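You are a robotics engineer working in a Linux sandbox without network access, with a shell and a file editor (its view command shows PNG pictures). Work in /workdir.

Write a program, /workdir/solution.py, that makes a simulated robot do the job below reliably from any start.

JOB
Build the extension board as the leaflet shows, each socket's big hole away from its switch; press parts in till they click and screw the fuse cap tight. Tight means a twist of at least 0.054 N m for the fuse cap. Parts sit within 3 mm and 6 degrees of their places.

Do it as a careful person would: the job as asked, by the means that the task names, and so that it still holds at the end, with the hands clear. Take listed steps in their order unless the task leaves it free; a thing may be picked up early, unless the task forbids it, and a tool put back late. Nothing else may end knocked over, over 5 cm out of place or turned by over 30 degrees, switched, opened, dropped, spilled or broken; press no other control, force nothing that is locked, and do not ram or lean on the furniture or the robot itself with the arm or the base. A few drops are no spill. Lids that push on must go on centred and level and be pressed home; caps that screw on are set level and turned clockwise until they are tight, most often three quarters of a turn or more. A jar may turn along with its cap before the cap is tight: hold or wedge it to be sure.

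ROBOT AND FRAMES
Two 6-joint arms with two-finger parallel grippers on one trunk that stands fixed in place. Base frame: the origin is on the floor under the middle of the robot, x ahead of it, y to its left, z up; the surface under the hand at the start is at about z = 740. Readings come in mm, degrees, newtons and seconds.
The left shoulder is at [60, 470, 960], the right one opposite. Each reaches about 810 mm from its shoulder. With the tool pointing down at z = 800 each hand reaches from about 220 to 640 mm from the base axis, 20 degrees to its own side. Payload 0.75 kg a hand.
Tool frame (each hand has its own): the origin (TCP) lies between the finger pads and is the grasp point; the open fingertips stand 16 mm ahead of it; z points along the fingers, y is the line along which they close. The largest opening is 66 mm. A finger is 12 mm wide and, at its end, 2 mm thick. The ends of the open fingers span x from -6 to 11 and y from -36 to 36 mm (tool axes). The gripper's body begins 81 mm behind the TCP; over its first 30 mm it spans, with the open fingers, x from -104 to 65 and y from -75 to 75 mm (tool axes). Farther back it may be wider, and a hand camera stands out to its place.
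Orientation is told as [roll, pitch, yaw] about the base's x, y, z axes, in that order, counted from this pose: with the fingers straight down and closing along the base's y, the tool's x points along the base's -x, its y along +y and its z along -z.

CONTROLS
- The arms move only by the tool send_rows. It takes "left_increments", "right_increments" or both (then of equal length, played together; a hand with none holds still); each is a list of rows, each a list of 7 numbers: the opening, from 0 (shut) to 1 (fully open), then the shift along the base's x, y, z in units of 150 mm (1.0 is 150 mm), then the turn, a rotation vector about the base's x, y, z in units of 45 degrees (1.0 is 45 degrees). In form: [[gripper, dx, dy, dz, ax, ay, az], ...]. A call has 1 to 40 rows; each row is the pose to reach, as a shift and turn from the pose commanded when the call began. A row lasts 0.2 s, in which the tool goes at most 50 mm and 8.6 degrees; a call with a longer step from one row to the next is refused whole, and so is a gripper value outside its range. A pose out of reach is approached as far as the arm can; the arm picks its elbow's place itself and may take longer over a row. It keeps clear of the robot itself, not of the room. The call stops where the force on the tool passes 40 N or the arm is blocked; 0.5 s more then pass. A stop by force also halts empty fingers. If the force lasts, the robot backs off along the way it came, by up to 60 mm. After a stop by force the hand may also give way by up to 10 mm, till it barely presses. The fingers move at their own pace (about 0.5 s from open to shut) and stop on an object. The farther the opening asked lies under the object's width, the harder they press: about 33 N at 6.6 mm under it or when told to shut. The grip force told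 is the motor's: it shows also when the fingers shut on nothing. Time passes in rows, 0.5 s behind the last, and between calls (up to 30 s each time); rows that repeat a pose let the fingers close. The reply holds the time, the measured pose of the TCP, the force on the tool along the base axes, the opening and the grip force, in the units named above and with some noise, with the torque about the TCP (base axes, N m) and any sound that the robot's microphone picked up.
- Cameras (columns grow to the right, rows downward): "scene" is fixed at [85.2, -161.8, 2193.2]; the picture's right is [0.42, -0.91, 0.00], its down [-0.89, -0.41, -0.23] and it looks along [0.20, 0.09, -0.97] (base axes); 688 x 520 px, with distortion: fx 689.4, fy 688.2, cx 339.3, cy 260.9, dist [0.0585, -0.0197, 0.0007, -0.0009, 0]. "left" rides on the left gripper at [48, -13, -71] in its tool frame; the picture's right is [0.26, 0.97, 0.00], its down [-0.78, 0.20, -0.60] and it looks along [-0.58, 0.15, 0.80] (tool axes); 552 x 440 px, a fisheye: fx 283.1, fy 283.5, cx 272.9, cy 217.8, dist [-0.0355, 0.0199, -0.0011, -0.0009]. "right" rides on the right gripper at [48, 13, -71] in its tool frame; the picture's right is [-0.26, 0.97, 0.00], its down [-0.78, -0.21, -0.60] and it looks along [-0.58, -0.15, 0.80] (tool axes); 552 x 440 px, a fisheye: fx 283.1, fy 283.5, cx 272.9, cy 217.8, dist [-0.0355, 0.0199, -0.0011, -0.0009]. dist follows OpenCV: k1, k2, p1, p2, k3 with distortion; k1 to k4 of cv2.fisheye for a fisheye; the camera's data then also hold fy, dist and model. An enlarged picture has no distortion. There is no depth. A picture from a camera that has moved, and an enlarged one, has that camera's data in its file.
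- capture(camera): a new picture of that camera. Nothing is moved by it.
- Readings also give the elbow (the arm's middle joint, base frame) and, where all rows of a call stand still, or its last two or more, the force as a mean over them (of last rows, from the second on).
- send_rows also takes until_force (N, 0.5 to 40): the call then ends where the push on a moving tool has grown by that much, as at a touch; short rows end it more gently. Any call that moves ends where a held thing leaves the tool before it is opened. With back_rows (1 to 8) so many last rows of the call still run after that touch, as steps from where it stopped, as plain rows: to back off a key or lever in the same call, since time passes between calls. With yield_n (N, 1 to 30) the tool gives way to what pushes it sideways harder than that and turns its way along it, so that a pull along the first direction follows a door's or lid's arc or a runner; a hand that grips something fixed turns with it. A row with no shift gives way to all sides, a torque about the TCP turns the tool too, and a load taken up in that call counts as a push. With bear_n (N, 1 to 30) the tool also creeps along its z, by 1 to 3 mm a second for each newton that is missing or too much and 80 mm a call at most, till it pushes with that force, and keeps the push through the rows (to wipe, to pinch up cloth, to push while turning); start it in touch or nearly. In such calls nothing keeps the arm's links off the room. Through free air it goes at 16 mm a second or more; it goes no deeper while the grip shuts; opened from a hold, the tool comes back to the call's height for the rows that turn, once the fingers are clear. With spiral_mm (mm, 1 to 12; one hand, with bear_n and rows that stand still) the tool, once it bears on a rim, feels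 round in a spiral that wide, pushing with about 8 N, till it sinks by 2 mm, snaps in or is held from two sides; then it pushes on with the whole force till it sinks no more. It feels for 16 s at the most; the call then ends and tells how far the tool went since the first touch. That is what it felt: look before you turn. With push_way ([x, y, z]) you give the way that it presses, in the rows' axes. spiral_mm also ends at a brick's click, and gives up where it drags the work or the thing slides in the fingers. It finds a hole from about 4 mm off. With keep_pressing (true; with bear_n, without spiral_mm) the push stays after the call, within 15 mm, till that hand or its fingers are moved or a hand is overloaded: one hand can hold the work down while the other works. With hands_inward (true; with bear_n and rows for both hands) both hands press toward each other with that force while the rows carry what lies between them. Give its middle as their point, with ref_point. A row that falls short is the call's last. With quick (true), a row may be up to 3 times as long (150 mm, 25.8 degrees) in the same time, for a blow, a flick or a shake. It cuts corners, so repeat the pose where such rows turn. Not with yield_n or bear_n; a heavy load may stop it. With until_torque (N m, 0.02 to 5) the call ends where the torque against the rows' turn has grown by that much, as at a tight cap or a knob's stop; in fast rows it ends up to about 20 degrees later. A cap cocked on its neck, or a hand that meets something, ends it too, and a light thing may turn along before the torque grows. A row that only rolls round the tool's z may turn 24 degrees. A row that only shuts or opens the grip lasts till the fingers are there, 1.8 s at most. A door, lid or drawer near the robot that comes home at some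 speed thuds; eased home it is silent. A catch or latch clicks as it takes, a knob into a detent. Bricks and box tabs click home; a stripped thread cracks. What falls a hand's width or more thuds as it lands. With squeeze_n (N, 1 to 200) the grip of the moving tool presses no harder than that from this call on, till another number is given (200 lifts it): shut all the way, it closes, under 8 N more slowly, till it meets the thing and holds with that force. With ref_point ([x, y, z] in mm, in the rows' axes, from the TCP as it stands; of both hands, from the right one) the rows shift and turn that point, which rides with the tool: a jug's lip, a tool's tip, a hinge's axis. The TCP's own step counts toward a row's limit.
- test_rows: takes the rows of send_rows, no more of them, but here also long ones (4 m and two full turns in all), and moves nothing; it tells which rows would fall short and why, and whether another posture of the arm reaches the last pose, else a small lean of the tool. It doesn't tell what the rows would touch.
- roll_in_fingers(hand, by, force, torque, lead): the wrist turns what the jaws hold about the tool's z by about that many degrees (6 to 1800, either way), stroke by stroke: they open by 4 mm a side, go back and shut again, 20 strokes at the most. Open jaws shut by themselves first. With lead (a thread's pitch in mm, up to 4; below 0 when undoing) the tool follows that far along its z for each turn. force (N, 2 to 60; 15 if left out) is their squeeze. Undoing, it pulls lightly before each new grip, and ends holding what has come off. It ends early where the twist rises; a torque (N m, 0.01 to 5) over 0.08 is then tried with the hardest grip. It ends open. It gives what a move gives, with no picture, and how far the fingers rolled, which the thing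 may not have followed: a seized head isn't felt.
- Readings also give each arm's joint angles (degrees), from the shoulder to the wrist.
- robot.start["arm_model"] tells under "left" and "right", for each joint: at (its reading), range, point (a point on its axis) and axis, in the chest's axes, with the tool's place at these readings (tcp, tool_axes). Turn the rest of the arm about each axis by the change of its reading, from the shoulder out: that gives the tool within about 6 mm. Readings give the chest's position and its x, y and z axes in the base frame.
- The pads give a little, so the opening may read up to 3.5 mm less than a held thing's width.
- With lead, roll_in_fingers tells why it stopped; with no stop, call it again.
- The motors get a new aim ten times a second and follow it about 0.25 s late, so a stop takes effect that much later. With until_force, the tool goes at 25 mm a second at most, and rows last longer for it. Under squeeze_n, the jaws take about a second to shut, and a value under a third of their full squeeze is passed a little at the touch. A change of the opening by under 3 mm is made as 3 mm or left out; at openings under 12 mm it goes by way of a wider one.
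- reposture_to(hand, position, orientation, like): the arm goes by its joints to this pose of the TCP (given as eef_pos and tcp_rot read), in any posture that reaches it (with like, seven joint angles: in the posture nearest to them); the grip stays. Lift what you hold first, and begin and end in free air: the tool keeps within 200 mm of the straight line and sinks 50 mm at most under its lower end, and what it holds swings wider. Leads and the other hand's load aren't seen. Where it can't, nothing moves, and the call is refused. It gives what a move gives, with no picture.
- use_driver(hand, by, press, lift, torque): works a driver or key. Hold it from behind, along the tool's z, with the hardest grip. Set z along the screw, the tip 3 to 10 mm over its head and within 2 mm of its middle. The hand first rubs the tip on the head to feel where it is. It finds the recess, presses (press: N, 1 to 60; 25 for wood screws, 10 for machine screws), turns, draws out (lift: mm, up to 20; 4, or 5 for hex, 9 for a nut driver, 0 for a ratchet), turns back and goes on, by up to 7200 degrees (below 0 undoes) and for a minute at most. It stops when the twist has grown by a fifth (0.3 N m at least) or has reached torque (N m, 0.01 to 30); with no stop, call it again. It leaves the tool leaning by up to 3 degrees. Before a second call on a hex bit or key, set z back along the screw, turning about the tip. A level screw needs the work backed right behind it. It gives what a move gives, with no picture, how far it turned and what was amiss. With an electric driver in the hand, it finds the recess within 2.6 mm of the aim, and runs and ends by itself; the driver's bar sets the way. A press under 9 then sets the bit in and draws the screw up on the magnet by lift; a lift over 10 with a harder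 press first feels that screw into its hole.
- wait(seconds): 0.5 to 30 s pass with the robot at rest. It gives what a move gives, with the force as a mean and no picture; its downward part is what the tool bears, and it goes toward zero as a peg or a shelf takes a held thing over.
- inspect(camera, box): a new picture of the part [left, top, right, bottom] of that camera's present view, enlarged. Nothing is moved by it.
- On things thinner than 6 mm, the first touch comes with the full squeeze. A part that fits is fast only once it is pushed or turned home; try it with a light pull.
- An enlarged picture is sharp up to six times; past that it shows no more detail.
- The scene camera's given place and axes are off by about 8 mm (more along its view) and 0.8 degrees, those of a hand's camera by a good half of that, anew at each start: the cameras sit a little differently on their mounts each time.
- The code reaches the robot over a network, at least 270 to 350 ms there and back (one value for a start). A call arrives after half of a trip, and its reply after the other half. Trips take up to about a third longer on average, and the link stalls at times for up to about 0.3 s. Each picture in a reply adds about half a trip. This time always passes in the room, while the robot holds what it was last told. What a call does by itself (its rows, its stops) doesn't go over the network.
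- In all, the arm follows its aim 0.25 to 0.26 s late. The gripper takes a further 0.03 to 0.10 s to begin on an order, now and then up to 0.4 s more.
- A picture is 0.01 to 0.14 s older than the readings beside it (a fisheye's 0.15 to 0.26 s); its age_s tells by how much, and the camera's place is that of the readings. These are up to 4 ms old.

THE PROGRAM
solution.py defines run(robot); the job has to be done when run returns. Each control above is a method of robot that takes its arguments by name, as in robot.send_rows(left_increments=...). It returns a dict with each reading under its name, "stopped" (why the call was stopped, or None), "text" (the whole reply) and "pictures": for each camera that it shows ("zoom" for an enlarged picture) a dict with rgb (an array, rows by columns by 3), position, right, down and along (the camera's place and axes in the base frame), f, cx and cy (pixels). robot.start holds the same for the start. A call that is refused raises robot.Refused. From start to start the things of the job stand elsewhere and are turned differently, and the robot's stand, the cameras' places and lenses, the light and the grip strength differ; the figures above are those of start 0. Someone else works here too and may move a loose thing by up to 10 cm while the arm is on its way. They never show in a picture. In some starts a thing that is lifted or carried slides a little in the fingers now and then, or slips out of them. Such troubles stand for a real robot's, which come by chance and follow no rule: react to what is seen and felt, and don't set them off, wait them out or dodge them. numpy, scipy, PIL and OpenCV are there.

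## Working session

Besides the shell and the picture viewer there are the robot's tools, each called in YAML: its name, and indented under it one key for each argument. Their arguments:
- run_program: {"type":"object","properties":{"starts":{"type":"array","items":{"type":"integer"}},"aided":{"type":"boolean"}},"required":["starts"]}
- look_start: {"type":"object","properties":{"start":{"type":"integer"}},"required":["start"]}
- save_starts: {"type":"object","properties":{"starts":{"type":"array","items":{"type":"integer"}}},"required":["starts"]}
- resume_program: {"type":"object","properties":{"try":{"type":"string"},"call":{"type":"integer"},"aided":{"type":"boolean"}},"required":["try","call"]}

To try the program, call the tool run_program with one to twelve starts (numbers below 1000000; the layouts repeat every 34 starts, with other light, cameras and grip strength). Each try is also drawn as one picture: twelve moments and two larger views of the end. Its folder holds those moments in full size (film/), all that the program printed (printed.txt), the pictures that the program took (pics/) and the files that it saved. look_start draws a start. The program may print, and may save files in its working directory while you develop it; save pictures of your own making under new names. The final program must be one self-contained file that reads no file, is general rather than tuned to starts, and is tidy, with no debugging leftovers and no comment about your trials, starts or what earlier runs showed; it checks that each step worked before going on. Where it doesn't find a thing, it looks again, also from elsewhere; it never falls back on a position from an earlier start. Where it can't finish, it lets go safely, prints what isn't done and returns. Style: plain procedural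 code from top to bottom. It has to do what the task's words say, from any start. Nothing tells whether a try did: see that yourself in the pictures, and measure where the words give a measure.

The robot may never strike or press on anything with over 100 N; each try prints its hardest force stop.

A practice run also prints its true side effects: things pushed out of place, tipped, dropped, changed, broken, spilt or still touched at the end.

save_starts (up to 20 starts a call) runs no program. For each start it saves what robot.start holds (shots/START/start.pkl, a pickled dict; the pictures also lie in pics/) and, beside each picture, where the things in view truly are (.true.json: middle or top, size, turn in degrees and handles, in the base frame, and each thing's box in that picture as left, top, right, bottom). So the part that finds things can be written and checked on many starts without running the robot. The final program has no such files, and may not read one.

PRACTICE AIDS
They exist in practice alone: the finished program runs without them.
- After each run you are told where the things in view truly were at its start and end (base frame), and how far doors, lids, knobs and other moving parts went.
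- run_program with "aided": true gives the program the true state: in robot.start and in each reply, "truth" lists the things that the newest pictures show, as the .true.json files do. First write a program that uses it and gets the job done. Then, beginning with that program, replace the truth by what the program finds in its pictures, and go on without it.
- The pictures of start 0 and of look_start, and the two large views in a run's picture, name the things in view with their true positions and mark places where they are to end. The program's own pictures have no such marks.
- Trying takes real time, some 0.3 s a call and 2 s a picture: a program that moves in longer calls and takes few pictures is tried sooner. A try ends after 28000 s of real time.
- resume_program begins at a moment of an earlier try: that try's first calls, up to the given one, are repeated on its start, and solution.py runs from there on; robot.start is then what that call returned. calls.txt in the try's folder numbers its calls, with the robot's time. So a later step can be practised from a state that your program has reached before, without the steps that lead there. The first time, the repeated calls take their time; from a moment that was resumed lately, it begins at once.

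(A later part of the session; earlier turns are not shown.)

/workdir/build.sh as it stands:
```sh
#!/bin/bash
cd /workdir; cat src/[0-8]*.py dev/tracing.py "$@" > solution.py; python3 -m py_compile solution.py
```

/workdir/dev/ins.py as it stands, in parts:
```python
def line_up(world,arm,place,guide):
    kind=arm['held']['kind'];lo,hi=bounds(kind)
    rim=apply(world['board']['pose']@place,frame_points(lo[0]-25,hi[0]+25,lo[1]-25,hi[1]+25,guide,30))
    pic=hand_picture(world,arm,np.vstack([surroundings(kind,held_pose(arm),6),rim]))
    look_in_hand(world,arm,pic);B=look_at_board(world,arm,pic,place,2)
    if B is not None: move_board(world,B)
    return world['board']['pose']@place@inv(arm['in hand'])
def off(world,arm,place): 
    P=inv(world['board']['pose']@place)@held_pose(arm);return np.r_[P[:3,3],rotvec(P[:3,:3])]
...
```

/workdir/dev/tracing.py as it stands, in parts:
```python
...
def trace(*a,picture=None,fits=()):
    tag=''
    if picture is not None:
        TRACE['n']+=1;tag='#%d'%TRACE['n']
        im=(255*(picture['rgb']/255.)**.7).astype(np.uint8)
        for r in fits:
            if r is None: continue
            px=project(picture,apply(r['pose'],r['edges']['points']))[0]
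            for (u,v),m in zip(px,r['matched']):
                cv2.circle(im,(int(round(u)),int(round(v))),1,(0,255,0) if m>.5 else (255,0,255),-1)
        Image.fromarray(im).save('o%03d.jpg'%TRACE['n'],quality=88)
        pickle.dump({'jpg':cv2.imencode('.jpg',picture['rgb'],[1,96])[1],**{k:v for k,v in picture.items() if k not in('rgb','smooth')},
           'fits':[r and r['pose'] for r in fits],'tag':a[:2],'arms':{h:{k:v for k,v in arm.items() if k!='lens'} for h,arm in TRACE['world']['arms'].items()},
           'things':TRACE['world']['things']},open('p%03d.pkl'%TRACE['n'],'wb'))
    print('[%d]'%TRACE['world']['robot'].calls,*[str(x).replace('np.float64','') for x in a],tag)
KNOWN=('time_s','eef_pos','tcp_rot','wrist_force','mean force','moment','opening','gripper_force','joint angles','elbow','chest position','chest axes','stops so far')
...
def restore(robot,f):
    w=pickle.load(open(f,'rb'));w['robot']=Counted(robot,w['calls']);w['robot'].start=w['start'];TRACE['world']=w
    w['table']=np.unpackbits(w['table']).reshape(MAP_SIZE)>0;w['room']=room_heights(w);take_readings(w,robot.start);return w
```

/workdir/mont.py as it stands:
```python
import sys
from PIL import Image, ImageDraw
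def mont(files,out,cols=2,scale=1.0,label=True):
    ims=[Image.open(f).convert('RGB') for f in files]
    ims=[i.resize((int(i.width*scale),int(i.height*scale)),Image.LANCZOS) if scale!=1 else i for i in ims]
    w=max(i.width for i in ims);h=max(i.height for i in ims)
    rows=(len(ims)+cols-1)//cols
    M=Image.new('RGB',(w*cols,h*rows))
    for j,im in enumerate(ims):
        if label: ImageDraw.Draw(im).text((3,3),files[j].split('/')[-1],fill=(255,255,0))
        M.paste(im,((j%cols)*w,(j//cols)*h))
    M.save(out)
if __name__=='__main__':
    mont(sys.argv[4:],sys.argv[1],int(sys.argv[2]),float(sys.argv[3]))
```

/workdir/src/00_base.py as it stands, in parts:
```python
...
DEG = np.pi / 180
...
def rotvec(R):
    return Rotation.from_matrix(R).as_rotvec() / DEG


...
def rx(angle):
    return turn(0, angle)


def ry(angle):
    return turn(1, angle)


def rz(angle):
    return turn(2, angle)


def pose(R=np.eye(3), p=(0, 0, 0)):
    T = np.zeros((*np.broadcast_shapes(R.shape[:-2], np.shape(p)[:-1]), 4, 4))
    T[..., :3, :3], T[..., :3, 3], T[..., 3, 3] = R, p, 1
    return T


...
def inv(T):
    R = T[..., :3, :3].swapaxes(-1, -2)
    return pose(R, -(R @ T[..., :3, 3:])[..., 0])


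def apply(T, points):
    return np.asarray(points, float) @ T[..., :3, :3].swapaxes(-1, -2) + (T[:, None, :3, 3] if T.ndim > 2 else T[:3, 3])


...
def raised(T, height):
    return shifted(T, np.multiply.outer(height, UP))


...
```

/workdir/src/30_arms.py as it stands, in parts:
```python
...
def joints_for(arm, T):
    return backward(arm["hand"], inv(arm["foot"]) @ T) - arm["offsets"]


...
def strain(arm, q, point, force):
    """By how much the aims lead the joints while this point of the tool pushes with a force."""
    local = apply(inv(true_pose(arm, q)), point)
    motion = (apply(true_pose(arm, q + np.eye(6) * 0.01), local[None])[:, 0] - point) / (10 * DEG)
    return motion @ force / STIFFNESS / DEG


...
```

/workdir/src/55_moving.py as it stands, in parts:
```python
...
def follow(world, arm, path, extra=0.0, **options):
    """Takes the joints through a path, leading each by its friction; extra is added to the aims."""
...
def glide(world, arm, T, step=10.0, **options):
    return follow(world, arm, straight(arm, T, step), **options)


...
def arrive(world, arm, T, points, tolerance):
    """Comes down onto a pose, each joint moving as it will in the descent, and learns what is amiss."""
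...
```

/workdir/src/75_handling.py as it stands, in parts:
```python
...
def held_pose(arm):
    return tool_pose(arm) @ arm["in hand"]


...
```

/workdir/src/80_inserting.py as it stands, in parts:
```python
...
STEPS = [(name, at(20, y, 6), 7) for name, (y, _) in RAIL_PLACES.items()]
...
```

View /workdir/start0/pics/000_scene.png

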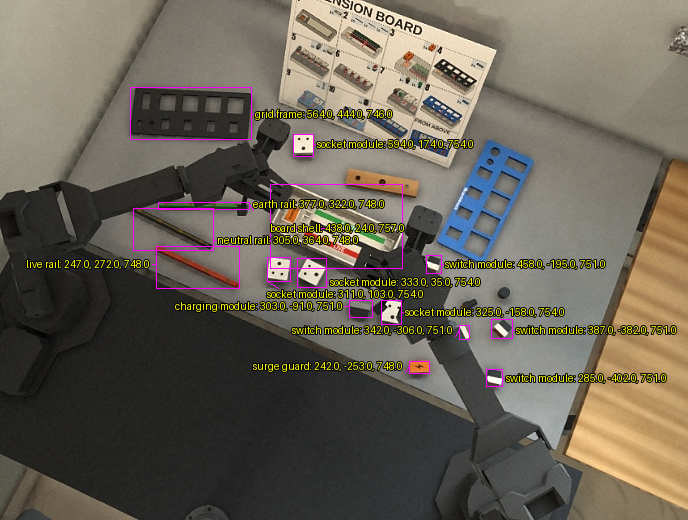

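```bash
cd /workdir && cat runs/024_start0/printed.txt | cut -c1-220; ls runs/024_start0 runs v | head -150
```

```text
===== 0 live rail
[62] plan live rail left True 2.8 [414.58  -9.96 746.  ] tilts [5, 5] 
[65] look live rail [(0.79)] [-0.73  3.49  0.86  0.01 -0.18 -0.35] #1
[68] at grasp [-0.75 -0.76  2.74  0.13 -0.09 -0.46] [ 1.6 -0.9  2. ] 
[69] shut 6.8 7.7 [-0.88 -0.55  2.54  0.13  0.01 -0.35] [ 0.4 -0.7  6.5] 
[72] in hand live rail [(0.71), (0.62)] [ 1.29  0.35  1.77  0.13  0.17 -0.19] #2
[75] in hand live rail [(0.7), (0.66)] [ 1.67 -0.29  1.83  2.34  0.29 -0.18] #3
[75] board 0.73 [ 1.43 -2.68 -4.35 -0.93  0.83  0.02] #4
CHECKPOINT above0 76
[78] in hand live rail [(0.83), (0.74)] [ 0.99  0.66  3.12 -0.25 -0.43  0.15] #5
[78] board 0.89 [-1.83  4.06  4.49  1.05 -0.42  0.04] #6
[81] peck True 3 [-0.36 -0.52  9.48 -0.04 -0.17  0.15] -> [ 0.64 -0.13  6.43  0.04 -0.37 -0.08] [-6.   7.2  6.7] 
[83] in hand live rail [(0.85), (0.77)] [ 1.37  0.5   2.39 -0.08 -0.31  0.02] #7
[83] board 0.81 [ 0.02 -0.73 -0.25  0.13 -0.12 -0.1 ] #8
[85] peck True 2 [ 0.35 -0.15 11.22  0.16 -0.05  0.15] -> [ 0.92  0.15  7.12  0.26 -0.16  0.22] [-2.5  4.   6.1] 
[87] in hand live rail [(0.87), (0.83)] [ 0.96  0.54  2.94  0.06 -0.71 -0.01] #9
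[87] board 0.84 [ 0.05 -0.66  0.33  0.21  0.18 -0.01] #10
[89] peck True 2 [-0.11 -0.42 11.37  0.11 -0.25  0.14] -> [ 0.89  0.79  6.33  0.29 -0.55 -0.01] [-1.   2.3  4.5] 
[91] in hand live rail [(0.86), (0.81)] [ 1.14  0.55  2.49  0.23 -0.56 -0.18] #11
[91] board 0.81 [-0.01 -0.14 -0.38 -0.14 -0.34 -0.04] #12
[95] peck True 4 [-0.64  0.15  9.48 -0.06  0.14  0.04] -> [ 0.73  0.6   5.3   0.02 -0.15 -0.2 ] [-1.3  4.1  5.5] 
[97] in hand live rail [(0.86), (0.81)] [ 0.98  0.64  2.46 -0.23 -2.18  0.12] #13
[97] board 0.8 [ 0.02  0.12  0.41  0.07 -0.05 -0.02] #14
[103] peck False 6 [ 0.55  1.53 11.68  0.33 -0.23  0.23] -> [ 0.62 -0.25  6.79 -0.2  -0.25 -0.05] [-2.6  4.5  8.5] 
[104] down [ 1.18  0.19  6.78 -0.1  -0.35 -0.05] [-4.3  6.4 12.2] 
[105] 4 [ 1.38  0.1   6.78 -0.09 -0.35 -0.04] [-7.1 11.2 18.3] 
[106] 0 [ 1.41  0.48  6.79 -0.2  -0.24 -0.12] [-0.5  0.8 15.8] 
[109] board 0.79 [-0.11  0.26 -0.18 -0.05 -0.3  -0.  ] #15
[109] check 0.89 [-0.51 -0.35  1.04] [-0.06 -0.1   0.01] #16
CHECKPOINT done0 109
===== 1 neutral rail
[109] plan neutral rail left True 0.5 [441.15 -10.06 746.18] tilts [15, 15] 
[112] look neutral rail [(0.82)] [ 0.85  6.61  0.03 -0.31  0.28 -0.18] #17
[115] at grasp [-0.47 -0.04  0.77  0.06  0.07 -0.08] [ 0.1 -0.2  2.8] 
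[116] shut 10.6 7.7 [-0.86  0.29  0.28  0.15  0.27 -0.14] [-1.2 -0.2  7.6] 
[119] in hand neutral rail [(0.81), (0.66)] [ 0.23  0.21 -0.93  0.45 -0.27  0.16] #18
[122] in hand neutral rail [(0.78), (0.68)] [-0.18  0.37 -1.22 -0.3  -0.45  0.02] #19
[122] board 0.55 [-0.46  0.39 -0.6  -0.34  0.14 -0.25] #20
CHECKPOINT above1 123
[125] in hand neutral rail [(0.74), (0.68)] [-0.34  0.48 -1.1  -0.24 -0.58  0.02] #21
[125] board 0.76 [-0.21  0.49  0.98 -0.48 -0.32  0.24] #22
[128] peck True 3 [ 0.09  0.03 10.4   0.24 -0.08 -0.06] -> [ 1.5  -0.08  5.07  0.47 -0.49 -0.45] [ 1.4 -2.   4.8] 
[130] in hand neutral rail [(0.65), (0.69)] [ 0.27  0.46 -1.74 -0.62 -0.31  0.04] #23
[130] board 0.68 [ 0.06 -0.12  0.14  0.02 -0.39 -0.01] #24
[132] peck True 2 [-0.08 -0.14 10.49  0.16 -0.18  0.12] -> [ 0.47 -0.05  4.21  0.24 -0.3   0.19] [0.7 0.3 2.9] 
[133] down [ 0.52 -0.01  3.69  0.24 -0.4   0.18] [-1.4  2.   7.3] 
[134] 4 [-0.8  -0.02  0.18  0.29 -0.   -0.1 ] [-3.5  3.9  7.8] 
[135] 0 [-0.87 -0.11  0.28  0.19  0.1  -0.11] [-5.3  6.9  4.7] 
[139] board 0.74 [-0.66  2.87  0.13  0.01  0.15  0.38] #25
[139] check 0.85 [-0.04  0.15  0.05] [ 0.1   0.45 -0.12] #26
CHECKPOINT done1 139
===== 2 earth rail
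[139] plan earth rail left True 1.2 [466.88  -6.61 747.14] tilts [10, 10] 
[141] look earth rail [(0.94)] [ 1.33  6.85  1.18  0.48 -0.69  0.03] #27
[144] at grasp [-0.66 -1.19  1.09 -0.23 -0.11 -0.48] [ 0.7 -0.8  2.4] 
[145] shut 6.8 7.7 [-0.49 -0.72  0.83 -0.05 -0.26 -0.41] [-0.1 -0.5  5.3] 
[148] in hand earth rail [(0.74), (0.69)] [ 1.82  0.28  0.24 -0.3   0.12  0.08] #28
[152] in hand earth rail [(0.71), (0.69)] [ 2.12 -0.21  0.16  2.26  0.3  -0.44] #29
[152] board 0.75 [-0.4  -0.89 -1.02  1.    0.16 -0.17] #30
CHECKPOINT above2 153
[155] in hand earth rail [(0.87), (0.82)] [ 1.74  0.7   0.42 -0.33  0.03 -0.04] #31
[155] board 0.74 [ 0.2  -0.1  -0.03  0.04  0.48 -0.03] #32
[160] peck True 5 [-0.7  -0.23  9.22 -0.13  0.22  0.05] -> [ 1.79  0.64  7.36  0.16 -0.47 -0.17] [ 2.2 -1.4  5.1] 
[162] in hand earth rail [(0.87), (0.81)] [ 1.93  0.57  0.42 -0.28 -0.38  0.18] #33
[162] board 0.66 [-0.14  0.17  0.05 -0.12  0.43  0.  ] #34
[168] peck True 6 [ 0.02  0.56 11.28  0.1  -0.16 -0.06] -> [ 0.81  1.95  5.33  0.28 -0.46 -0.19] [ 2.8 -1.7  2.9] 
[170] in hand earth rail [(0.86), (0.79)] [ 1.57  0.66  1.46 -0.01 -1.01 -0.04] #35
[170] board 0.63 [ 0.01 -0.83 -0.45  0.27 -0.4  -0.04] #36
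[173] peck True 3 [ 0.22  0.03 10.98  0.25 -0.03 -0.29] -> [ 0.98 -0.33  5.32  0.16 -0.25 -0.18] [-6.9  8.   5.3] 
[175] in hand earth rail [(0.87), (0.8)] [ 1.52  0.58  0.71 -0.02 -2.35 -0.05] #37
[175] board 0.63 [-1.48  1.36  0.18 -0.23  0.43  0.32] #38
[181] peck False 6 [ 1.22  0.89 12.83  0.34 -0.14 -0.09] -> [ 0.71  0.2   7.2   0.33 -0.25 -0.09] [ 2.5 -2.2 13.4] 
[183] in hand earth rail [(0.87), (0.8)] [ 1.82  0.65  0.34 -0.41 -1.8  -0.17] #39
[183] board 0.73 [ 0.22  0.89  0.36 -0.09  0.23 -0.14] #40
[188] peck True 5 [ 0.62  0.24 11.92 -0.07 -0.21  0.09] -> [ 1.3   0.52  6.42  0.09 -0.3  -0.33] [0.1 1.5 4.4] 
[189] down [ 2.14  1.16  5.94  0.1  -0.6  -0.26] [-3.2  4.6  5.7] 
[190] 4 [ 2.64  1.43  3.82  0.4  -0.5  -0.22] [ 5.3 -6.4 12.2] 
[191] 0 [ 2.54  1.32  3.92  0.4  -0.5  -0.22] [-0.5  0.7  7.8] 
[194] board 0.64 [ 0.22  0.34  0.37 -0.09 -0.    0.14] #41
[194] check 0.82 [ 2.32 -2.49  3.73] [ 1.23 -0.82 -1.51] #42
CHECKPOINT done2 194
===== 3 surge guard
[194] plan surge guard right False 4.2 [272.41 -19.52 739.9 ] tilts [10, 10] 
[197] look surge guard [(0.84)] [-5.54 -2.06  0.46 -0.23  0.32 -0.06] #43
[201] at grasp [-0.52 -0.29  0.28 -0.1  -0.05 -0.08] [0.8 0.  1.9] 
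[202] shut 38.8 40 [-0.91 -0.22  0.16 -0.06  0.08 -0.1 ] [-1.1 -1.3  4.5] 
[204] in hand surge guard [(0.96), (0.9)] [-0.33  0.67  0.08 -0.18  0.1  -0.09] #44
[206] in hand surge guard [(0.91), (0.85)] [-0.15  0.63  0.42  0.03  0.86 -0.13] #45
[208] put down [ 1.12  0.4  -0.17  0.13 -0.32  0.1 ] [ 1.  -0.6  9.3] 
[210] plan surge guard left True 0.0 [439.12 122.45 747.65] tilts [0, 1] 
[213] look surge guard [(0.9)] [1.03 1.67 0.3  0.34 0.44 0.19] #46
[216] at grasp [-0.36 -0.15 -0.33 -0.1   0.35  0.16] [ 0.4 -0.3  1.5] 
[217] shut 38.8 40 [-0.46  0.05 -0.53 -0.09  0.36 -0.04] [0.1 0.  4.6] 
[219] in hand surge guard [(0.92), (0.86)] [ 2.67  0.31 -0.37 -0.1  -0.05 -0.24] #47
[221] in hand surge guard [(0.85), (0.8)] [ 2.97  0.51 -0.08 -0.16  0.4  -0.21] #48
[221] board 0.7 [-0.45 -0.41 -1.88 -0.12 -0.11  0.11] #49
CHECKPOINT above3 222
[223] in hand surge guard [(0.84), (0.76)] [ 2.6   0.68  0.27  0.02  0.05 -0.  ] #50
[223] board 0.6 [-0.35 -0.17 -0.01 -0.07 -0.14  0.08] #51
[226] peck True 3 [-0.08  0.13  9.95  0.26 -0.05 -0.05] -> [ 0.64  0.38  5.53  0.42 -0.15 -0.39] [ 0.3  1.4 13.1] 
[227] in hand surge guard [(0.81), (0.75)] [ 2.53  0.45  0.26 -0.02  0.05 -0.13] #52
[227] board 0.63 [ 0.52 -0.11  0.04  0.1  -0.   -0.01] #53
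[230] peck True 3 [ 0.2   0.01  9.68  0.2  -0.24  0.09] -> [ 0.87  0.55  5.13  0.29 -0.46  0.14] [-1.3  2.   9.4] 
[231] in hand surge guard [(0.84), (0.76)] [ 2.55  0.63  0.23 -0.14 -0.11  0.03] #54
[231] board 0.64 [ 0.13 -0.03  0.04  0.19 -0.02 -0.01] #55
[234] peck True 3 [ 0.22  0.02  9.12 -0.18 -0.    0.09] -> [ 0.64  0.22  5.2  -0.12 -0.1  -0.25] [-0.3  1.8 12.4] 
[235] in hand surge guard [(0.81), (0.77)] [ 2.67  0.65  0.05 -0.05 -0.03 -0.23] #56
[235] board 0.62 [-0.04 -0.02 -0.04 -0.17  0.05  0.02] #57
[237] peck True 2 [-0.17 -0.44  9.18 -0.15  0.05  0.02] -> [ 0.11 -0.37  5.45 -0.21 -0.05 -0.52] [-1.8  2.  11.7] 
[238] in hand surge guard [(0.84), (0.76)] [ 2.44  0.65  0.33 -0.11 -0.16 -0.14] #58
[238] board 0.62 [-0.23  0.02  0.03 -0.08 -0.19  0.11] #59
[243] peck True 5 [ 0.38  0.54  9.32 -0.05  0.11  0.04] -> [ 0.57  0.86  4.99 -0.07 -0.01 -0.  ] [-0.6  2.2 10. ] 
[244] down [ 0.65  1.07  4.77  0.03 -0.11  0.09] [-1.   1.5 16.5] 
[245] 3 [ 0.64  1.14  4.69 -0.07 -0.32  0.17] [-2.   3.  17.7] 
[246] 6 [ 0.64  1.14  4.49 -0.08 -0.32  0.07] [-0.3  2.2 20.6] 
[247] 10 [ 0.46  1.38  4.11  0.03 -0.32  0.16] [ 0.3  0.3 21.7] 
[248] 15 [ 0.56  1.48  4.01  0.03 -0.32  0.17] [ 1.5  1.4 28.1] 
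[249] 20 [ 0.62  1.44  3.77  0.03 -0.42  0.15] [-1.   2.7 33. ] 
[250] 25 [ 0.62  1.54  3.67  0.03 -0.42  0.15] [ 3.1 -0.6 38. ] 
[251] 0 [ 0.43  1.49  4.18  0.13 -0.42  0.16] [-3.6  2.7 13.3] 
[254] board 0.67 [-1.28  0.2   0.67 -0.05  0.07  0.15] #60
[254] check 0.94 [-0.32 -0.04  0.93] [ 0.32  1.47 -0.72] #61
CHECKPOINT done3 254
===== 4 frame
[254] plan frame left True 1.0 [437.88  13.89 770.26] tilts [0, 0] 
[260] look frame [(0.69)] [ 5.63  8.81  0.6  -0.15  0.1   0.34] #62
[263] at grasp [-0.21 -1.66  0.87 -0.32 -0.01 -0.14] [ 0.2 -0.6  2.8] 
[264] shut 11.0 20.5 [-0.51 -1.39  0.27 -0.28 -0.11 -0.05] [ 2.5 -0.3  5.7] 
[269] in hand frame [(0.17), (0.12)] [ 3.01 -1.22  1.52  0.45 -1.82 -0.22] #63
[274] in hand frame [(0.22), (0.13)] [ 2.6  -1.75  0.45  0.08 -0.48 -0.92] #64
[274] board 0.61 [-1.07  0.6  -3.89  1.04 -0.03 -0.98] #65
CHECKPOINT above4 275
[279] in hand frame [(0.33), (0.23)] [ 2.44 -2.24  1.12 -1.3   0.26 -1.13] #66
[279] board 0.62 [-0.27 -1.48  0.11  0.07 -0.28 -0.19] #67
[284] peck True 5 [-0.75 -0.46  7.14 -0.1   0.07 -0.02] -> [ 1.4   1.12  6.29  0.3  -0.42 -0.15] [-0.1  0.6 12. ] 
[288] in hand frame [(0.32), (0.26)] [-0.72 -1.89 -1.31 -0.35  1.44 -1.06] #68
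[288] board 0.51 [ 0.38  1.81  1.01  0.16 -0.03  0.34] #69
[294] peck True 6 [-0.44  0.32  6.39  0.39 -0.   -0.07] -> [-0.21  0.34  5.92  0.49  0.   -0.17] [-5.3  7.7  9. ] 
[298] in hand frame [(0.32), (0.26)] [ 1.95 -1.52 -1.79 -0.67  0.84 -1.41] #70
[298] board 0.55 [-0.07 -1.79  0.26  0.34 -0.19 -0.04] #71
[301] peck True 3 [-0.16 -0.02  6.24  0.04  0.05  0.15] -> [ 1.11  1.29  5.62  0.45 -0.24  0.13] [ 0.5  1.  10.8] 
[305] in hand frame [(0.35), (0.17)] [ 2.39 -1.57 -0.92 -0.4   1.78 -0.75] #72
[305] board 0.55 [ 0.03 -0.24  0.07  0.26  0.23  0.05] #73
[308] peck True 3 [-0.81  0.11  6.77  0.06  0.21 -0.03] -> [ 0.21  0.65  5.22  0.35 -0.08 -0.27] [-1.9  4.3  9.4] 
[312] in hand frame [(0.32), (0.11)] [-0.81 -1.78 -1.74 -0.51  1.84 -1.29] #74
[312] board 0.56 [-0.02 -0.02  0.06  0.06 -0.28 -0.06] #75
[315] peck True 3 [-0.2  -0.26  7.76 -0.01  0.05 -0.08] -> [ 0.26  0.37  5.11  0.18 -0.05 -0.11] [-0.7  3.1 10.9] 
[316] down [ 0.26  0.37  5.11  0.18 -0.05 -0.11] [-2.2  1.9 10.5] 
[317] 3 [ 0.72  0.79  4.73  0.29 -0.15 -0.12] [ 1.6 -0.2 12.8] 
[318] 6 [ 0.65  1.06  3.32  0.38 -0.35 -0.05] [-1.2  2.9 12.7] 
[319] 10 [ 0.85  1.17  3.22  0.39 -0.35 -0.05] [ 0.   2.2 18.3] 
[320] 15 [ 0.85  1.08  3.02  0.39 -0.36  0.05] [-2.7  4.  22.1] 
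[321] 20 [ 0.95  1.18  2.93  0.39 -0.36  0.05] [ 0.6  0.4 26.6] 
[322] 25 [ 1.48  1.23  2.4   0.3  -0.46  0.14] [ 8.7 -8.3 37.1] 
[323] 0 [ 1.04  1.09  2.93  0.4  -0.36  0.15] [-2.2  3.8  8.7] 
[329] board 0.33 [ 0.11  1.94  0.51  0.1  -0.11 -0.12] #76
[329] check 0.24 [-2.92 -1.29 -1.94] [-0.33  1.15 -0.05] #77
CHECKPOINT done4 329
runs:
003_start0
004_start0
004_start1
005_start0
006_start0
007_start0
007_start13
007_start2
007_start27
007_start30
007_start6
008_start0
008_start1
009_start0
010_start0
010_start17
011_start1
011_start11
011_start14
011_start24
011_start25
011_start31
011_start32
011_start4
011_start8
011_start9
012_start0
013_start0
014_start0
015_start0
016_start0
017_start0
018_start0
019_start0
020_start0
021_start0
022_start0
023_start0
024_start0

runs/024_start0:
calls.txt
ck_above0.pkl
ck_above1.pkl
ck_above2.pkl
ck_above3.pkl
ck_above4.pkl
ck_done0.pkl
ck_done1.pkl
ck_done2.pkl
ck_done3.pkl
ck_done4.pkl
film
film.png
o001.jpg
o002.jpg
o003.jpg
o004.jpg
o005.jpg
o006.jpg
o007.jpg
o008.jpg
o009.jpg
o010.jpg
o011.jpg
o012.jpg
o013.jpg
o014.jpg
o015.jpg
o016.jpg
o017.jpg
o018.jpg
o019.jpg
o020.jpg
o021.jpg
o022.jpg
o023.jpg
o024.jpg
o025.jpg
o026.jpg
o027.jpg
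o028.jpg
o029.jpg
o030.jpg
o031.jpg
o032.jpg
o033.jpg
o034.jpg
o035.jpg
o036.jpg
o037.jpg
o038.jpg
o039.jpg
o040.jpg
o041.jpg
o042.jpg
o043.jpg
o044.jpg
o045.jpg
o046.jpg
o047.jpg
o048.jpg
o049.jpg
o050.jpg
o051.jpg
o052.jpg
o053.jpg
o054.jpg
o055.jpg
o056.jpg
o057.jpg
o058.jpg
o059.jpg
o060.jpg
o061.jpg
o062.jpg
o063.jpg
o064.jpg
o065.jpg
o066.jpg
o067.jpg
o068.jpg
o069.jpg
o070.jpg
o071.jpg
o072.jpg
o073.jpg
o074.jpg
o075.jpg
o076.jpg
o077.jpg
p001.pkl
p002.pkl
p003.pkl
p004.pkl
p005.pkl
p006.pkl
p007.pkl
p008.pkl
p009.pkl
p010.pkl
p011.pkl
p012.pkl
p013.pkl
p014.pkl
p015.pkl
p016.pkl
p017.pkl
p018.pkl
```

```bash
cd /workdir/runs/024_start0 && python3 ../../mont.py /workdir/v/m.png 2 0.9 o058.jpg o059.jpg o060.jpg o061.jpg && python3 -c "
from PIL import Image
for n in (58,59,60,61): print(Image.open('o%03d.jpg'%n).size)"; ls film pics | head -30
```

```text
(552, 552)
(552, 552)
(552, 552)
(552, 552)
film:
00_208s.png
01_233s.png
02_259s.png
03_290s.png
04_324s.png
05_361s.png
06_428s.png
07_477s.png
08_534s.png
09_595s.png
10_662s.png
11_699s.png

pics:
082_zoom.json
082_zoom.png
086_zoom.json
086_zoom.png
093_zoom.json
093_zoom.png
094_zoom.json
094_zoom.png
096_zoom.json
096_zoom.png
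097_zoom.json
097_zoom.png
099_zoom.json
099_zoom.png
100_zoom.json
```

View /workdir/v/m.png

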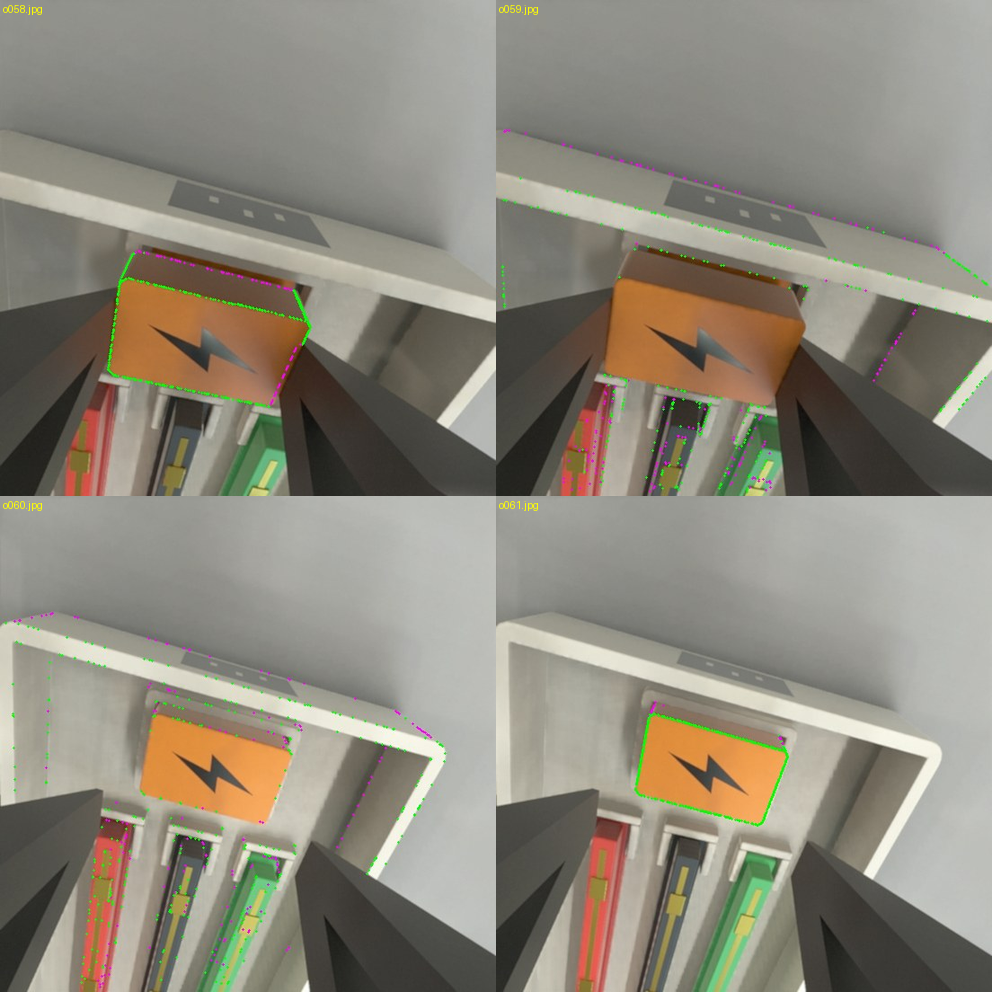

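```bash
cd /workdir && cat > dev/tilt.py <<'EOF'
def corner_pose(P,foot,guide,sg,o,d,t,h):
    c=np.r_[np.multiply(sg,foot)/2,0]
    th=np.minimum(np.arcsin(h/np.array(foot))/DEG,22)*t
    return P@pose(ry(sg[0]*th[0])@rx(-sg[1]*th[1]),c+np.r_[np.multiply(sg,o),guide-d])@pose(p=-c)
def cstate(world,arm,place,foot,guide,sg):
    M=inv(world['board']['pose']@place)@held_pose(arm);c=np.r_[np.multiply(sg,foot)/2,0]
    p=apply(M,c)-c
    return np.r_[p[:2]*sg,guide-p[2],rotvec(M[:3,:3])]
def tilt_in(world,arm,place,foot,guide,sg,err,h=5,m=2.0,push=0.6,over=1.5,d1=2.5):
    P=world['board']['pose']@place@pose(p=(*err,0));H=inv(arm['in hand'])
    c=np.r_[np.multiply(sg,foot)/2,0]
    W=lambda o,d,t:corner_pose(P,foot,guide,sg,o,d,np.array(t),h)@H
    st=lambda:cstate(world,arm,place,foot,guide,sg)
    c0=world['robot'].calls
    glide(world,arm,W((-m,-m),-8,(1,1)),15)
    ok=arrive(world,arm,W((-m,-m),-3,(1,1)),apply(arm['in hand'],c[None]),1.0);a=st()
    follow(world,arm,[joints_for(arm,W((-m,-m),d,(1,1))) for d in np.linspace(-3,d1,4)[1:]]);b=st()
    F=P[:3,:3]@np.r_[sg,0]*push
    e=strain(arm,arm['target'],apply(P,c),F)
    follow(world,arm,[joints_for(arm,W((o,o),d1,(1,1))) for o in np.linspace(-m,over,4)[1:]],extra=e*np.array([.3,.7,1])[:,None]);cc=st()
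    D=min(guide,8)
    follow(world,arm,[joints_for(arm,W((over,over),d1+s*(D-d1),(1-s,1-s))) for s in np.linspace(0,1,8)[1:]],extra=e);dd=st()
    follow(world,arm,[joints_for(arm,W((0,0),d,(0,0))) for d in (D+1,guide+2)]);ee=st()
    trace('tilt',sg,err,world['robot'].calls-c0,'\n   ',a,'\n   ',b,'\n   ',cc,'\n   ',dd,'\n   ',ee,arm['force'])
EOF
cat > dev/e19.py <<'EOF'
def run(robot):
    world=restore(robot,'/workdir/runs/024_start0/ck_above3.pkl')
    arm=world['arms']['left'];kind,place,guide=STEPS[3]
    if (inv(world['board']['pose']@place)@held_pose(arm))[0,0]<0: place=place@pose(rz(180))
    rng=np.random.default_rng(1)
    for k in range(8):
        T=line_up(world,arm,place,guide)
        sg=[(1,1),(-1,-1),(1,-1),(-1,1)][k%4]
        tilt_in(world,arm,place,(24,40),guide,sg,(0,0) if k<4 else rng.choice([-1.,1.],2))
        T=line_up(world,arm,place,guide);trace('seen',off(world,arm,place))
        glide(world,arm,raised(T,guide+10))
EOF
sed -i "s/print('\[%d\]'%TRACE\['world'\]\['robot'\].calls,\*\[str(x).replace('np.float64','') for x in a\],tag)/print('[%d]'%TRACE['world']['robot'].calls,*[str(x).replace('np.float64','') for x in a],tag,flush=True)/" dev/tracing.py
./build.sh dev/ins.py dev/tilt.py dev/e19.py
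```

```text
(no output)
```

resume_program:
  try: "024_start0"
  call: 222

```text
start 0: the program ran to its end; ended at 665 s after 77 calls; force stops 0; side effects: xb surge is still touched; picture: runs/025_start0/film.png
truly, at the start (base frame, mm): board shell middle [438.0, 24.0, 757.0], turned -91.0 degrees; earth rail middle [377.0, 322.0, 748.0], turned -67.0 degrees; neutral rail middle [305.0, 364.0, 748.0], turned 87.0 degrees; live rail middle [247.0, 272.0, 748.0], turned 89.0 degrees; surge guard middle [242.0, -253.0, 748.0], turned 26.0 degrees; grid frame middle [564.0, 444.0, 746.0], turned -69.0 degrees; socket module middle [594.0, 174.0, 754.0], turned 115.0 degrees; switch module middle [458.0, -195.0, 751.0], turned 3.0 degrees; socket module middle [311.0, 103.0, 754.0], turned -75.0 degrees; switch module middle [285.0, -402.0, 751.0], turned 12.0 degrees; socket module middle [333.0, 35.0, 754.0], turned 176.0 degrees; switch module middle [342.0, -306.0, 751.0], turned 134.0 degrees; socket module middle [325.0, -158.0, 754.0], turned 103.0 degrees; switch module middle [387.0, -382.0, 751.0], turned -23.0 degrees; charging module middle [303.0, -91.0, 751.0], turned -168.0 degrees; pilot lamp middle [556.0, 267.0, 747.0], turned 33.0 degrees
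truly, at the end (base frame, mm): board shell middle [433.0, 32.0, 757.0], turned -90.0 degrees; earth rail middle [457.0, 11.0, 758.0], turned 88.0 degrees; neutral rail middle [434.0, 13.0, 754.0], turned -90.0 degrees; live rail middle [406.0, 13.0, 754.0], turned -90.0 degrees; cartridge fuse middle [596.0, -76.0, 760.0], turned -77.0 degrees; surge guard middle [434.0, 139.0, 771.0], turned 89.0 degrees; grid frame middle [564.0, 444.0, 746.0], turned -69.0 degrees; socket module middle [594.0, 174.0, 754.0], turned 115.0 degrees; switch module middle [458.0, -195.0, 751.0], turned 3.0 degrees; socket module middle [311.0, 103.0, 754.0], turned -75.0 degrees; switch module middle [285.0, -402.0, 751.0], turned 12.0 degrees; socket module middle [333.0, 35.0, 754.0], turned 176.0 degrees; switch module middle [342.0, -306.0, 751.0], turned 134.0 degrees; socket module middle [325.0, -158.0, 754.0], turned 103.0 degrees; switch module middle [387.0, -382.0, 751.0], turned -23.0 degrees; charging module middle [303.0, -91.0, 751.0], turned -168.0 degrees
5 -0.17 -0.34] #16
[259] seen [ 1.05  0.62  0.89  0.87 -0.04  0.3 ] 
[261] in hand surge guard [(0.85), (0.78)] [ 2.76  0.54 -0.13 -0.16 -0.15 -0.33] #17
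[261] board 0.66 [-0.83  0.31  0.61 -0.3  -0.08  0.28] #18
[267] tilt (1, 1) [-1.  1.] 6 
    [-2.39 -0.92 -3.32 -7.01 11.8   0.35] 
    [-2.3  -0.68  2.29 -7.02 11.79  0.3 ] 
    [-0.93  1.21  3.48 -7.21 12.28  0.64] 
    [ 1.32  3.96  4.91  0.16 -0.25 -0.23] 
    [ 1.13  3.68  5.18  0.55 -0.66 -0.28] [ 6.5 -5.7  5.6] 
[268] in hand surge guard [(0.94), (0.88)] [ 2.56  0.7   0.21 -0.1   0.28 -0.1 ] #19
[268] board 0.6 [ 2.06 -1.7  -0.63  0.18 -0.02 -0.54] #20
[268] seen [ 0.33 -0.12  0.81  0.49 -0.42  0.03] 
[270] in hand surge guard [(0.82), (0.78)] [ 2.71  0.76 -0.   -0.41 -0.1  -0.34] #21
[270] board 0.64 [-2.7   1.88  0.56  0.01  0.11  0.67] #22
[276] tilt (-1, -1) [1. 1.] 6 
    [ -3.46  -3.63  -3.62   7.43 -12.21   0.6 ] 
    [ -3.8   -3.15   2.16   7.41 -12.25   0.65] 
    [  0.1   -0.1    2.59   7.35 -11.98   0.51] 
    [ 1.71  1.7   5.07 -0.08  0.27 -0.07] 
    [ 1.01  1.04  5.38 -0.23  0.56  0.46] [-8.7  8.7  9.3] 
[277] in hand surge guard [(0.94), (0.82)] [ 2.24  0.7   0.43 -0.42 -0.51 -0.43] #23
[277] board 0.63 [-3.14  0.89 -0.48  0.02  0.32  0.66] #24
[277] seen [ 0.95  0.47  0.6   0.11  0.12 -0.12] 
[279] in hand surge guard [(0.84), (0.8)] [ 2.68  0.62 -0.07 -0.04 -0.38 -0.18] #25
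[279] board 0.64 [ 0.33 -0.18  0.25 -0.21 -0.23  0.02] #26
[286] tilt (1, -1) [-1. -1.] 7 
    [-2.9  -0.64 -3.78  7.05 12.14 -0.98] 
    [-2.87 -0.33  0.81  7.04 12.22 -1.12] 
    [-2.58 -0.2   0.73  7.14 12.23 -0.83] 
    [ 6.15  4.56  0.16  0.1  -0.47 -0.12] 
    [ 6.46  4.54  0.51  0.13 -0.76 -0.84] [-0.3 -1.8 16.6] 
[287] in hand surge guard [(0.85), (0.78)] [ 2.79  0.7   0.14 -0.46  0.35 -0.27] #27
[287] board 0.66 [ 0.12 -0.29 -0.23 -0.05  0.41 -0.16] #28
[287] seen [ 7.1  -6.37  5.34  0.97  0.01 -0.6 ] 
[289] in hand surge guard [(0.85), (0.78)] [ 2.71  0.58  0.02 -0.08 -0.29 -0.11] #29
[289] board 0.68 [ 0.24  0.44  0.69 -0.01  0.04  0.  ] #30
[297] tilt (-1, 1) [1. 1.] 8 
    [ -2.9    0.07  -3.63  -7.05 -11.87  -0.59] 
    [ -3.61  -0.11   1.26  -6.95 -12.01  -0.54] 
    [  0.35   2.16   2.47  -7.4  -11.65  -1.11] 
    [ 1.94  4.51  4.46  0.34  0.33 -0.49] 
    [1.86 3.65 5.44 0.19 0.5  0.01] [-6.6  7.   5.4] 
[298] in hand surge guard [(0.85), (0.73)] [ 2.3   0.65  0.38 -0.31 -0.16 -0.44] #31
[298] board 0.6 [ 2.22  1.33 -0.53  0.15 -0.01 -0.6 ] #32
[298] seen [ 0.78 -0.13  0.59  0.42  0.48  0.93]
```

```bash
cd /workdir; grep -v "in hand" runs/025_start0/printed.txt | head -42
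```

```text
[223] board 0.62 [-0.18 -0.11  0.11 -0.18 -0.1   0.04] #2
[230] tilt (1, 1) (0, 0) 7 
    [-1.2  -1.64 -5.27 -7.08 11.68  0.78] 
    [-1.55 -1.41  1.   -7.09 11.77  0.74] 
    [-0.15  1.65  1.12 -7.08 12.07  1.04] 
    [ 3.91  5.68 -0.51  0.58 -0.39 -0.01] 
    [ 3.73  5.3  -0.6   0.89 -0.8   0.15] [ 4.8 -3.6  3.5] 
[231] board 0.64 [ 1.64 -1.57 -0.    0.29 -0.12 -0.35] #4
[231] seen [ 3.48  1.7   5.54  1.03 -0.84  0.47] 
[233] board 0.64 [-0.15  0.19  0.86 -0.43 -0.    0.  ] #6
[240] tilt (-1, -1) (0, 0) 7 
    [ -1.88  -2.71  -3.6    7.35 -11.93   0.69] 
    [ -1.93  -1.64   2.92   7.23 -11.88   0.72] 
    [  1.63   1.41   1.63   7.3  -11.69   0.71] 
    [ 3.08  1.88  1.11  0.31  0.08 -0.29] 
    [ 0.79 -0.1   5.72  0.16  0.36  0.23] [-5.6  4.9  5.9] 
[241] board 0.62 [-1.92  0.19 -0.74  0.26 -0.11  0.58] #8
[241] seen [ 0.78  0.5   0.61  0.26  0.04 -0.51] 
[243] board 0.62 [ 0.3   0.11  0.42 -0.13 -0.11 -0.05] #10
[249] tilt (1, -1) (0, 0) 6 
    [-1.42 -1.44 -2.73  6.91 11.66 -0.99] 
    [-1.73 -1.67  1.76  7.1  11.85 -0.95] 
    [-1.22 -0.5   1.47  6.99 11.87 -0.14] 
    [ 1.12 -0.42  1.19  0.01 -0.22  0.73] 
    [ 1.11 -0.79  1.61 -0.03 -0.42  0.42] [-4.6  3.  18. ] 
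[250] board 0.64 [-0.41 -0.32 -0.91  0.05  0.01  0.07] #12
[250] seen [ 1.55 -0.81  5.26 -0.07 -0.87  0.11] 
[252] board 0.63 [-0.12 -0.19  0.95 -0.19 -0.08  0.09] #14
[258] tilt (-1, 1) (0, 0) 6 
    [ -2.28  -1.48  -3.54  -6.99 -11.85  -0.73] 
    [ -2.36  -1.87   2.4   -6.92 -11.89  -0.77] 
    [  0.29  -0.31   3.58  -7.08 -11.62  -1.44] 
    [ 3.44  3.84  4.89  0.45  0.1  -0.55] 
    [ 2.73  3.78  5.03  0.5   0.2  -0.14] [-2.5  6.5  5.6] 
[259] board 0.61 [ 1.41  2.48 -0.61  0.25 -0.17 -0.34] #16
[259] seen [ 1.05  0.62  0.89  0.87 -0.04  0.3 ] 
[261] board 0.66 [-0.83  0.31  0.61 -0.3  -0.08  0.28] #18
[267] tilt (1, 1) [-1.  1.] 6 
    [-2.39 -0.92 -3.32 -7.01 11.8   0.35] 
    [-2.3  -0.68  2.29 -7.02 11.79  0.3 ] 
    [-0.93  1.21  3.48 -7.21 12.28  0.64] 
    [ 1.32  3.96  4.91  0.16 -0.25 -0.23] 
```

```bash
cd /workdir && ls -t v | head -80 | tr '\n' ' '; cd runs/024_start0 && python3 ../../mont.py /workdir/v/m.png 2 0.7 o062.jpg o063.jpg
```

```text
m.png a.png b.png a1.png a0.png a7.png c.png s0.png m30.png m24.png m18.png m12.png m6.png m0.png 
```

View /workdir/v/m.png

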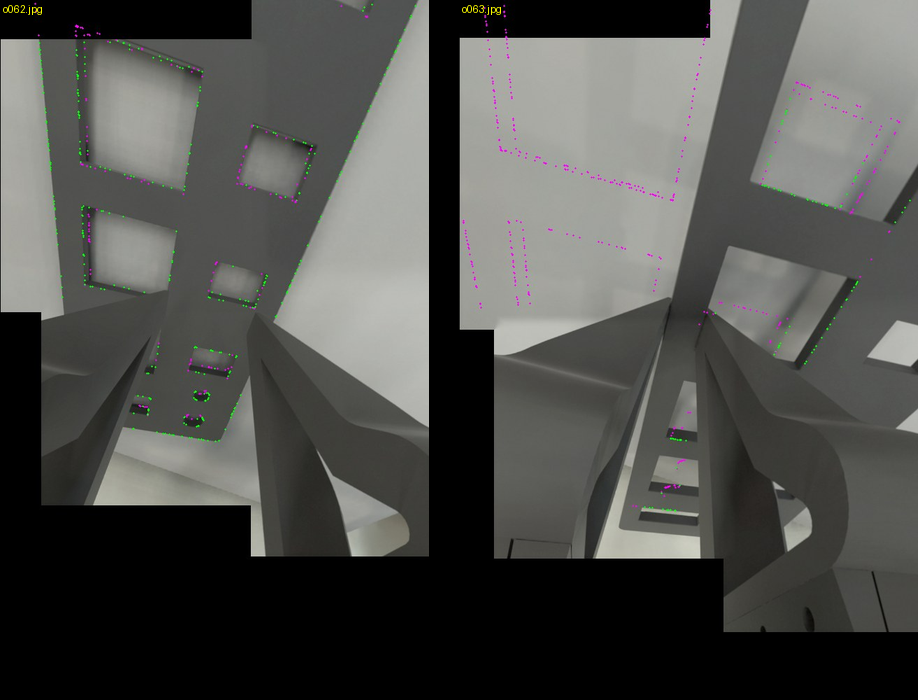

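```bash
cd /workdir && ls runs/003_start0/pics runs/004_start0/pics runs/005_start0/pics runs/006_start0/pics | grep png | tr '\n' ' '; python3 mont.py v/m.png 6 0.33 $(ls runs/003_start0/pics/*zoom.png runs/004_start0/pics/*zoom.png| head -30)
```

```text
000_left.png 000_right.png 000_scene.png 001_zoom.png 002_zoom.png 003_zoom.png 004_zoom.png 005_zoom.png 006_zoom.png 007_zoom.png 008_left.png 000_left.png 000_right.png 000_scene.png 000_left.png 000_right.png 000_scene.png 005_zoom.png 008_zoom.png 010_zoom.png 011_right.png 014_zoom.png 015_zoom.png 016_right.png 018_right.png 019_zoom.png 020_zoom.png 023_right.png 024_zoom.png 026_zoom.png 027_zoom.png 028_zoom.png 029_zoom.png 030_zoom.png 032_zoom.png 033_zoom.png 034_zoom.png 035_zoom.png 036_zoom.png 037_zoom.png 038_zoom.png 000_left.png 000_right.png 000_scene.png 005_zoom.png 010_zoom.png 015_zoom.png 020_zoom.png 025_zoom.png 030_zoom.png 035_zoom.png 040_zoom.png 045_zoom.png 050_zoom.png 055_zoom.png 060_zoom.png 065_zoom.png 070_zoom.png 075_zoom.png 080_zoom.png 085_zoom.png 089_zoom.png 094_zoom.png 100_zoom.png 105_zoom.png 110_zoom.png 115_zoom.png 119_zoom.png 124_zoom.png 129_zoom.png 133_zoom.png 138_zoom.png 142_zoom.png 147_zoom.png ls: cannot access 'runs/004_start0/pics/*zoom.png': No such file or directory
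```

View /workdir/v/m.png

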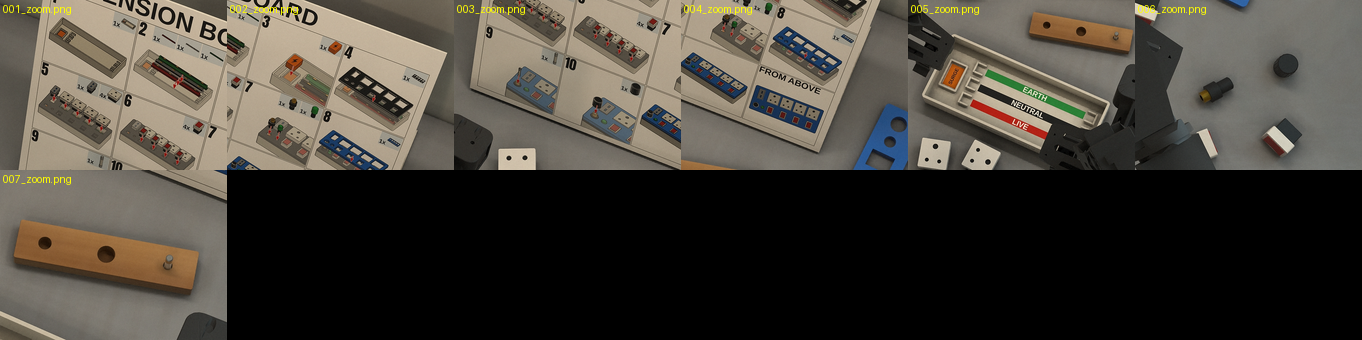

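```bash
cd /workdir && python3 mont.py v/m.png 2 0.95 runs/003_start0/pics/002_zoom.png runs/003_start0/pics/004_zoom.png; python3 mont.py v/a.png 6 0.36 $(ls runs/005_start0/pics/*zoom.png| head -24)
```

```text
(no output)
```

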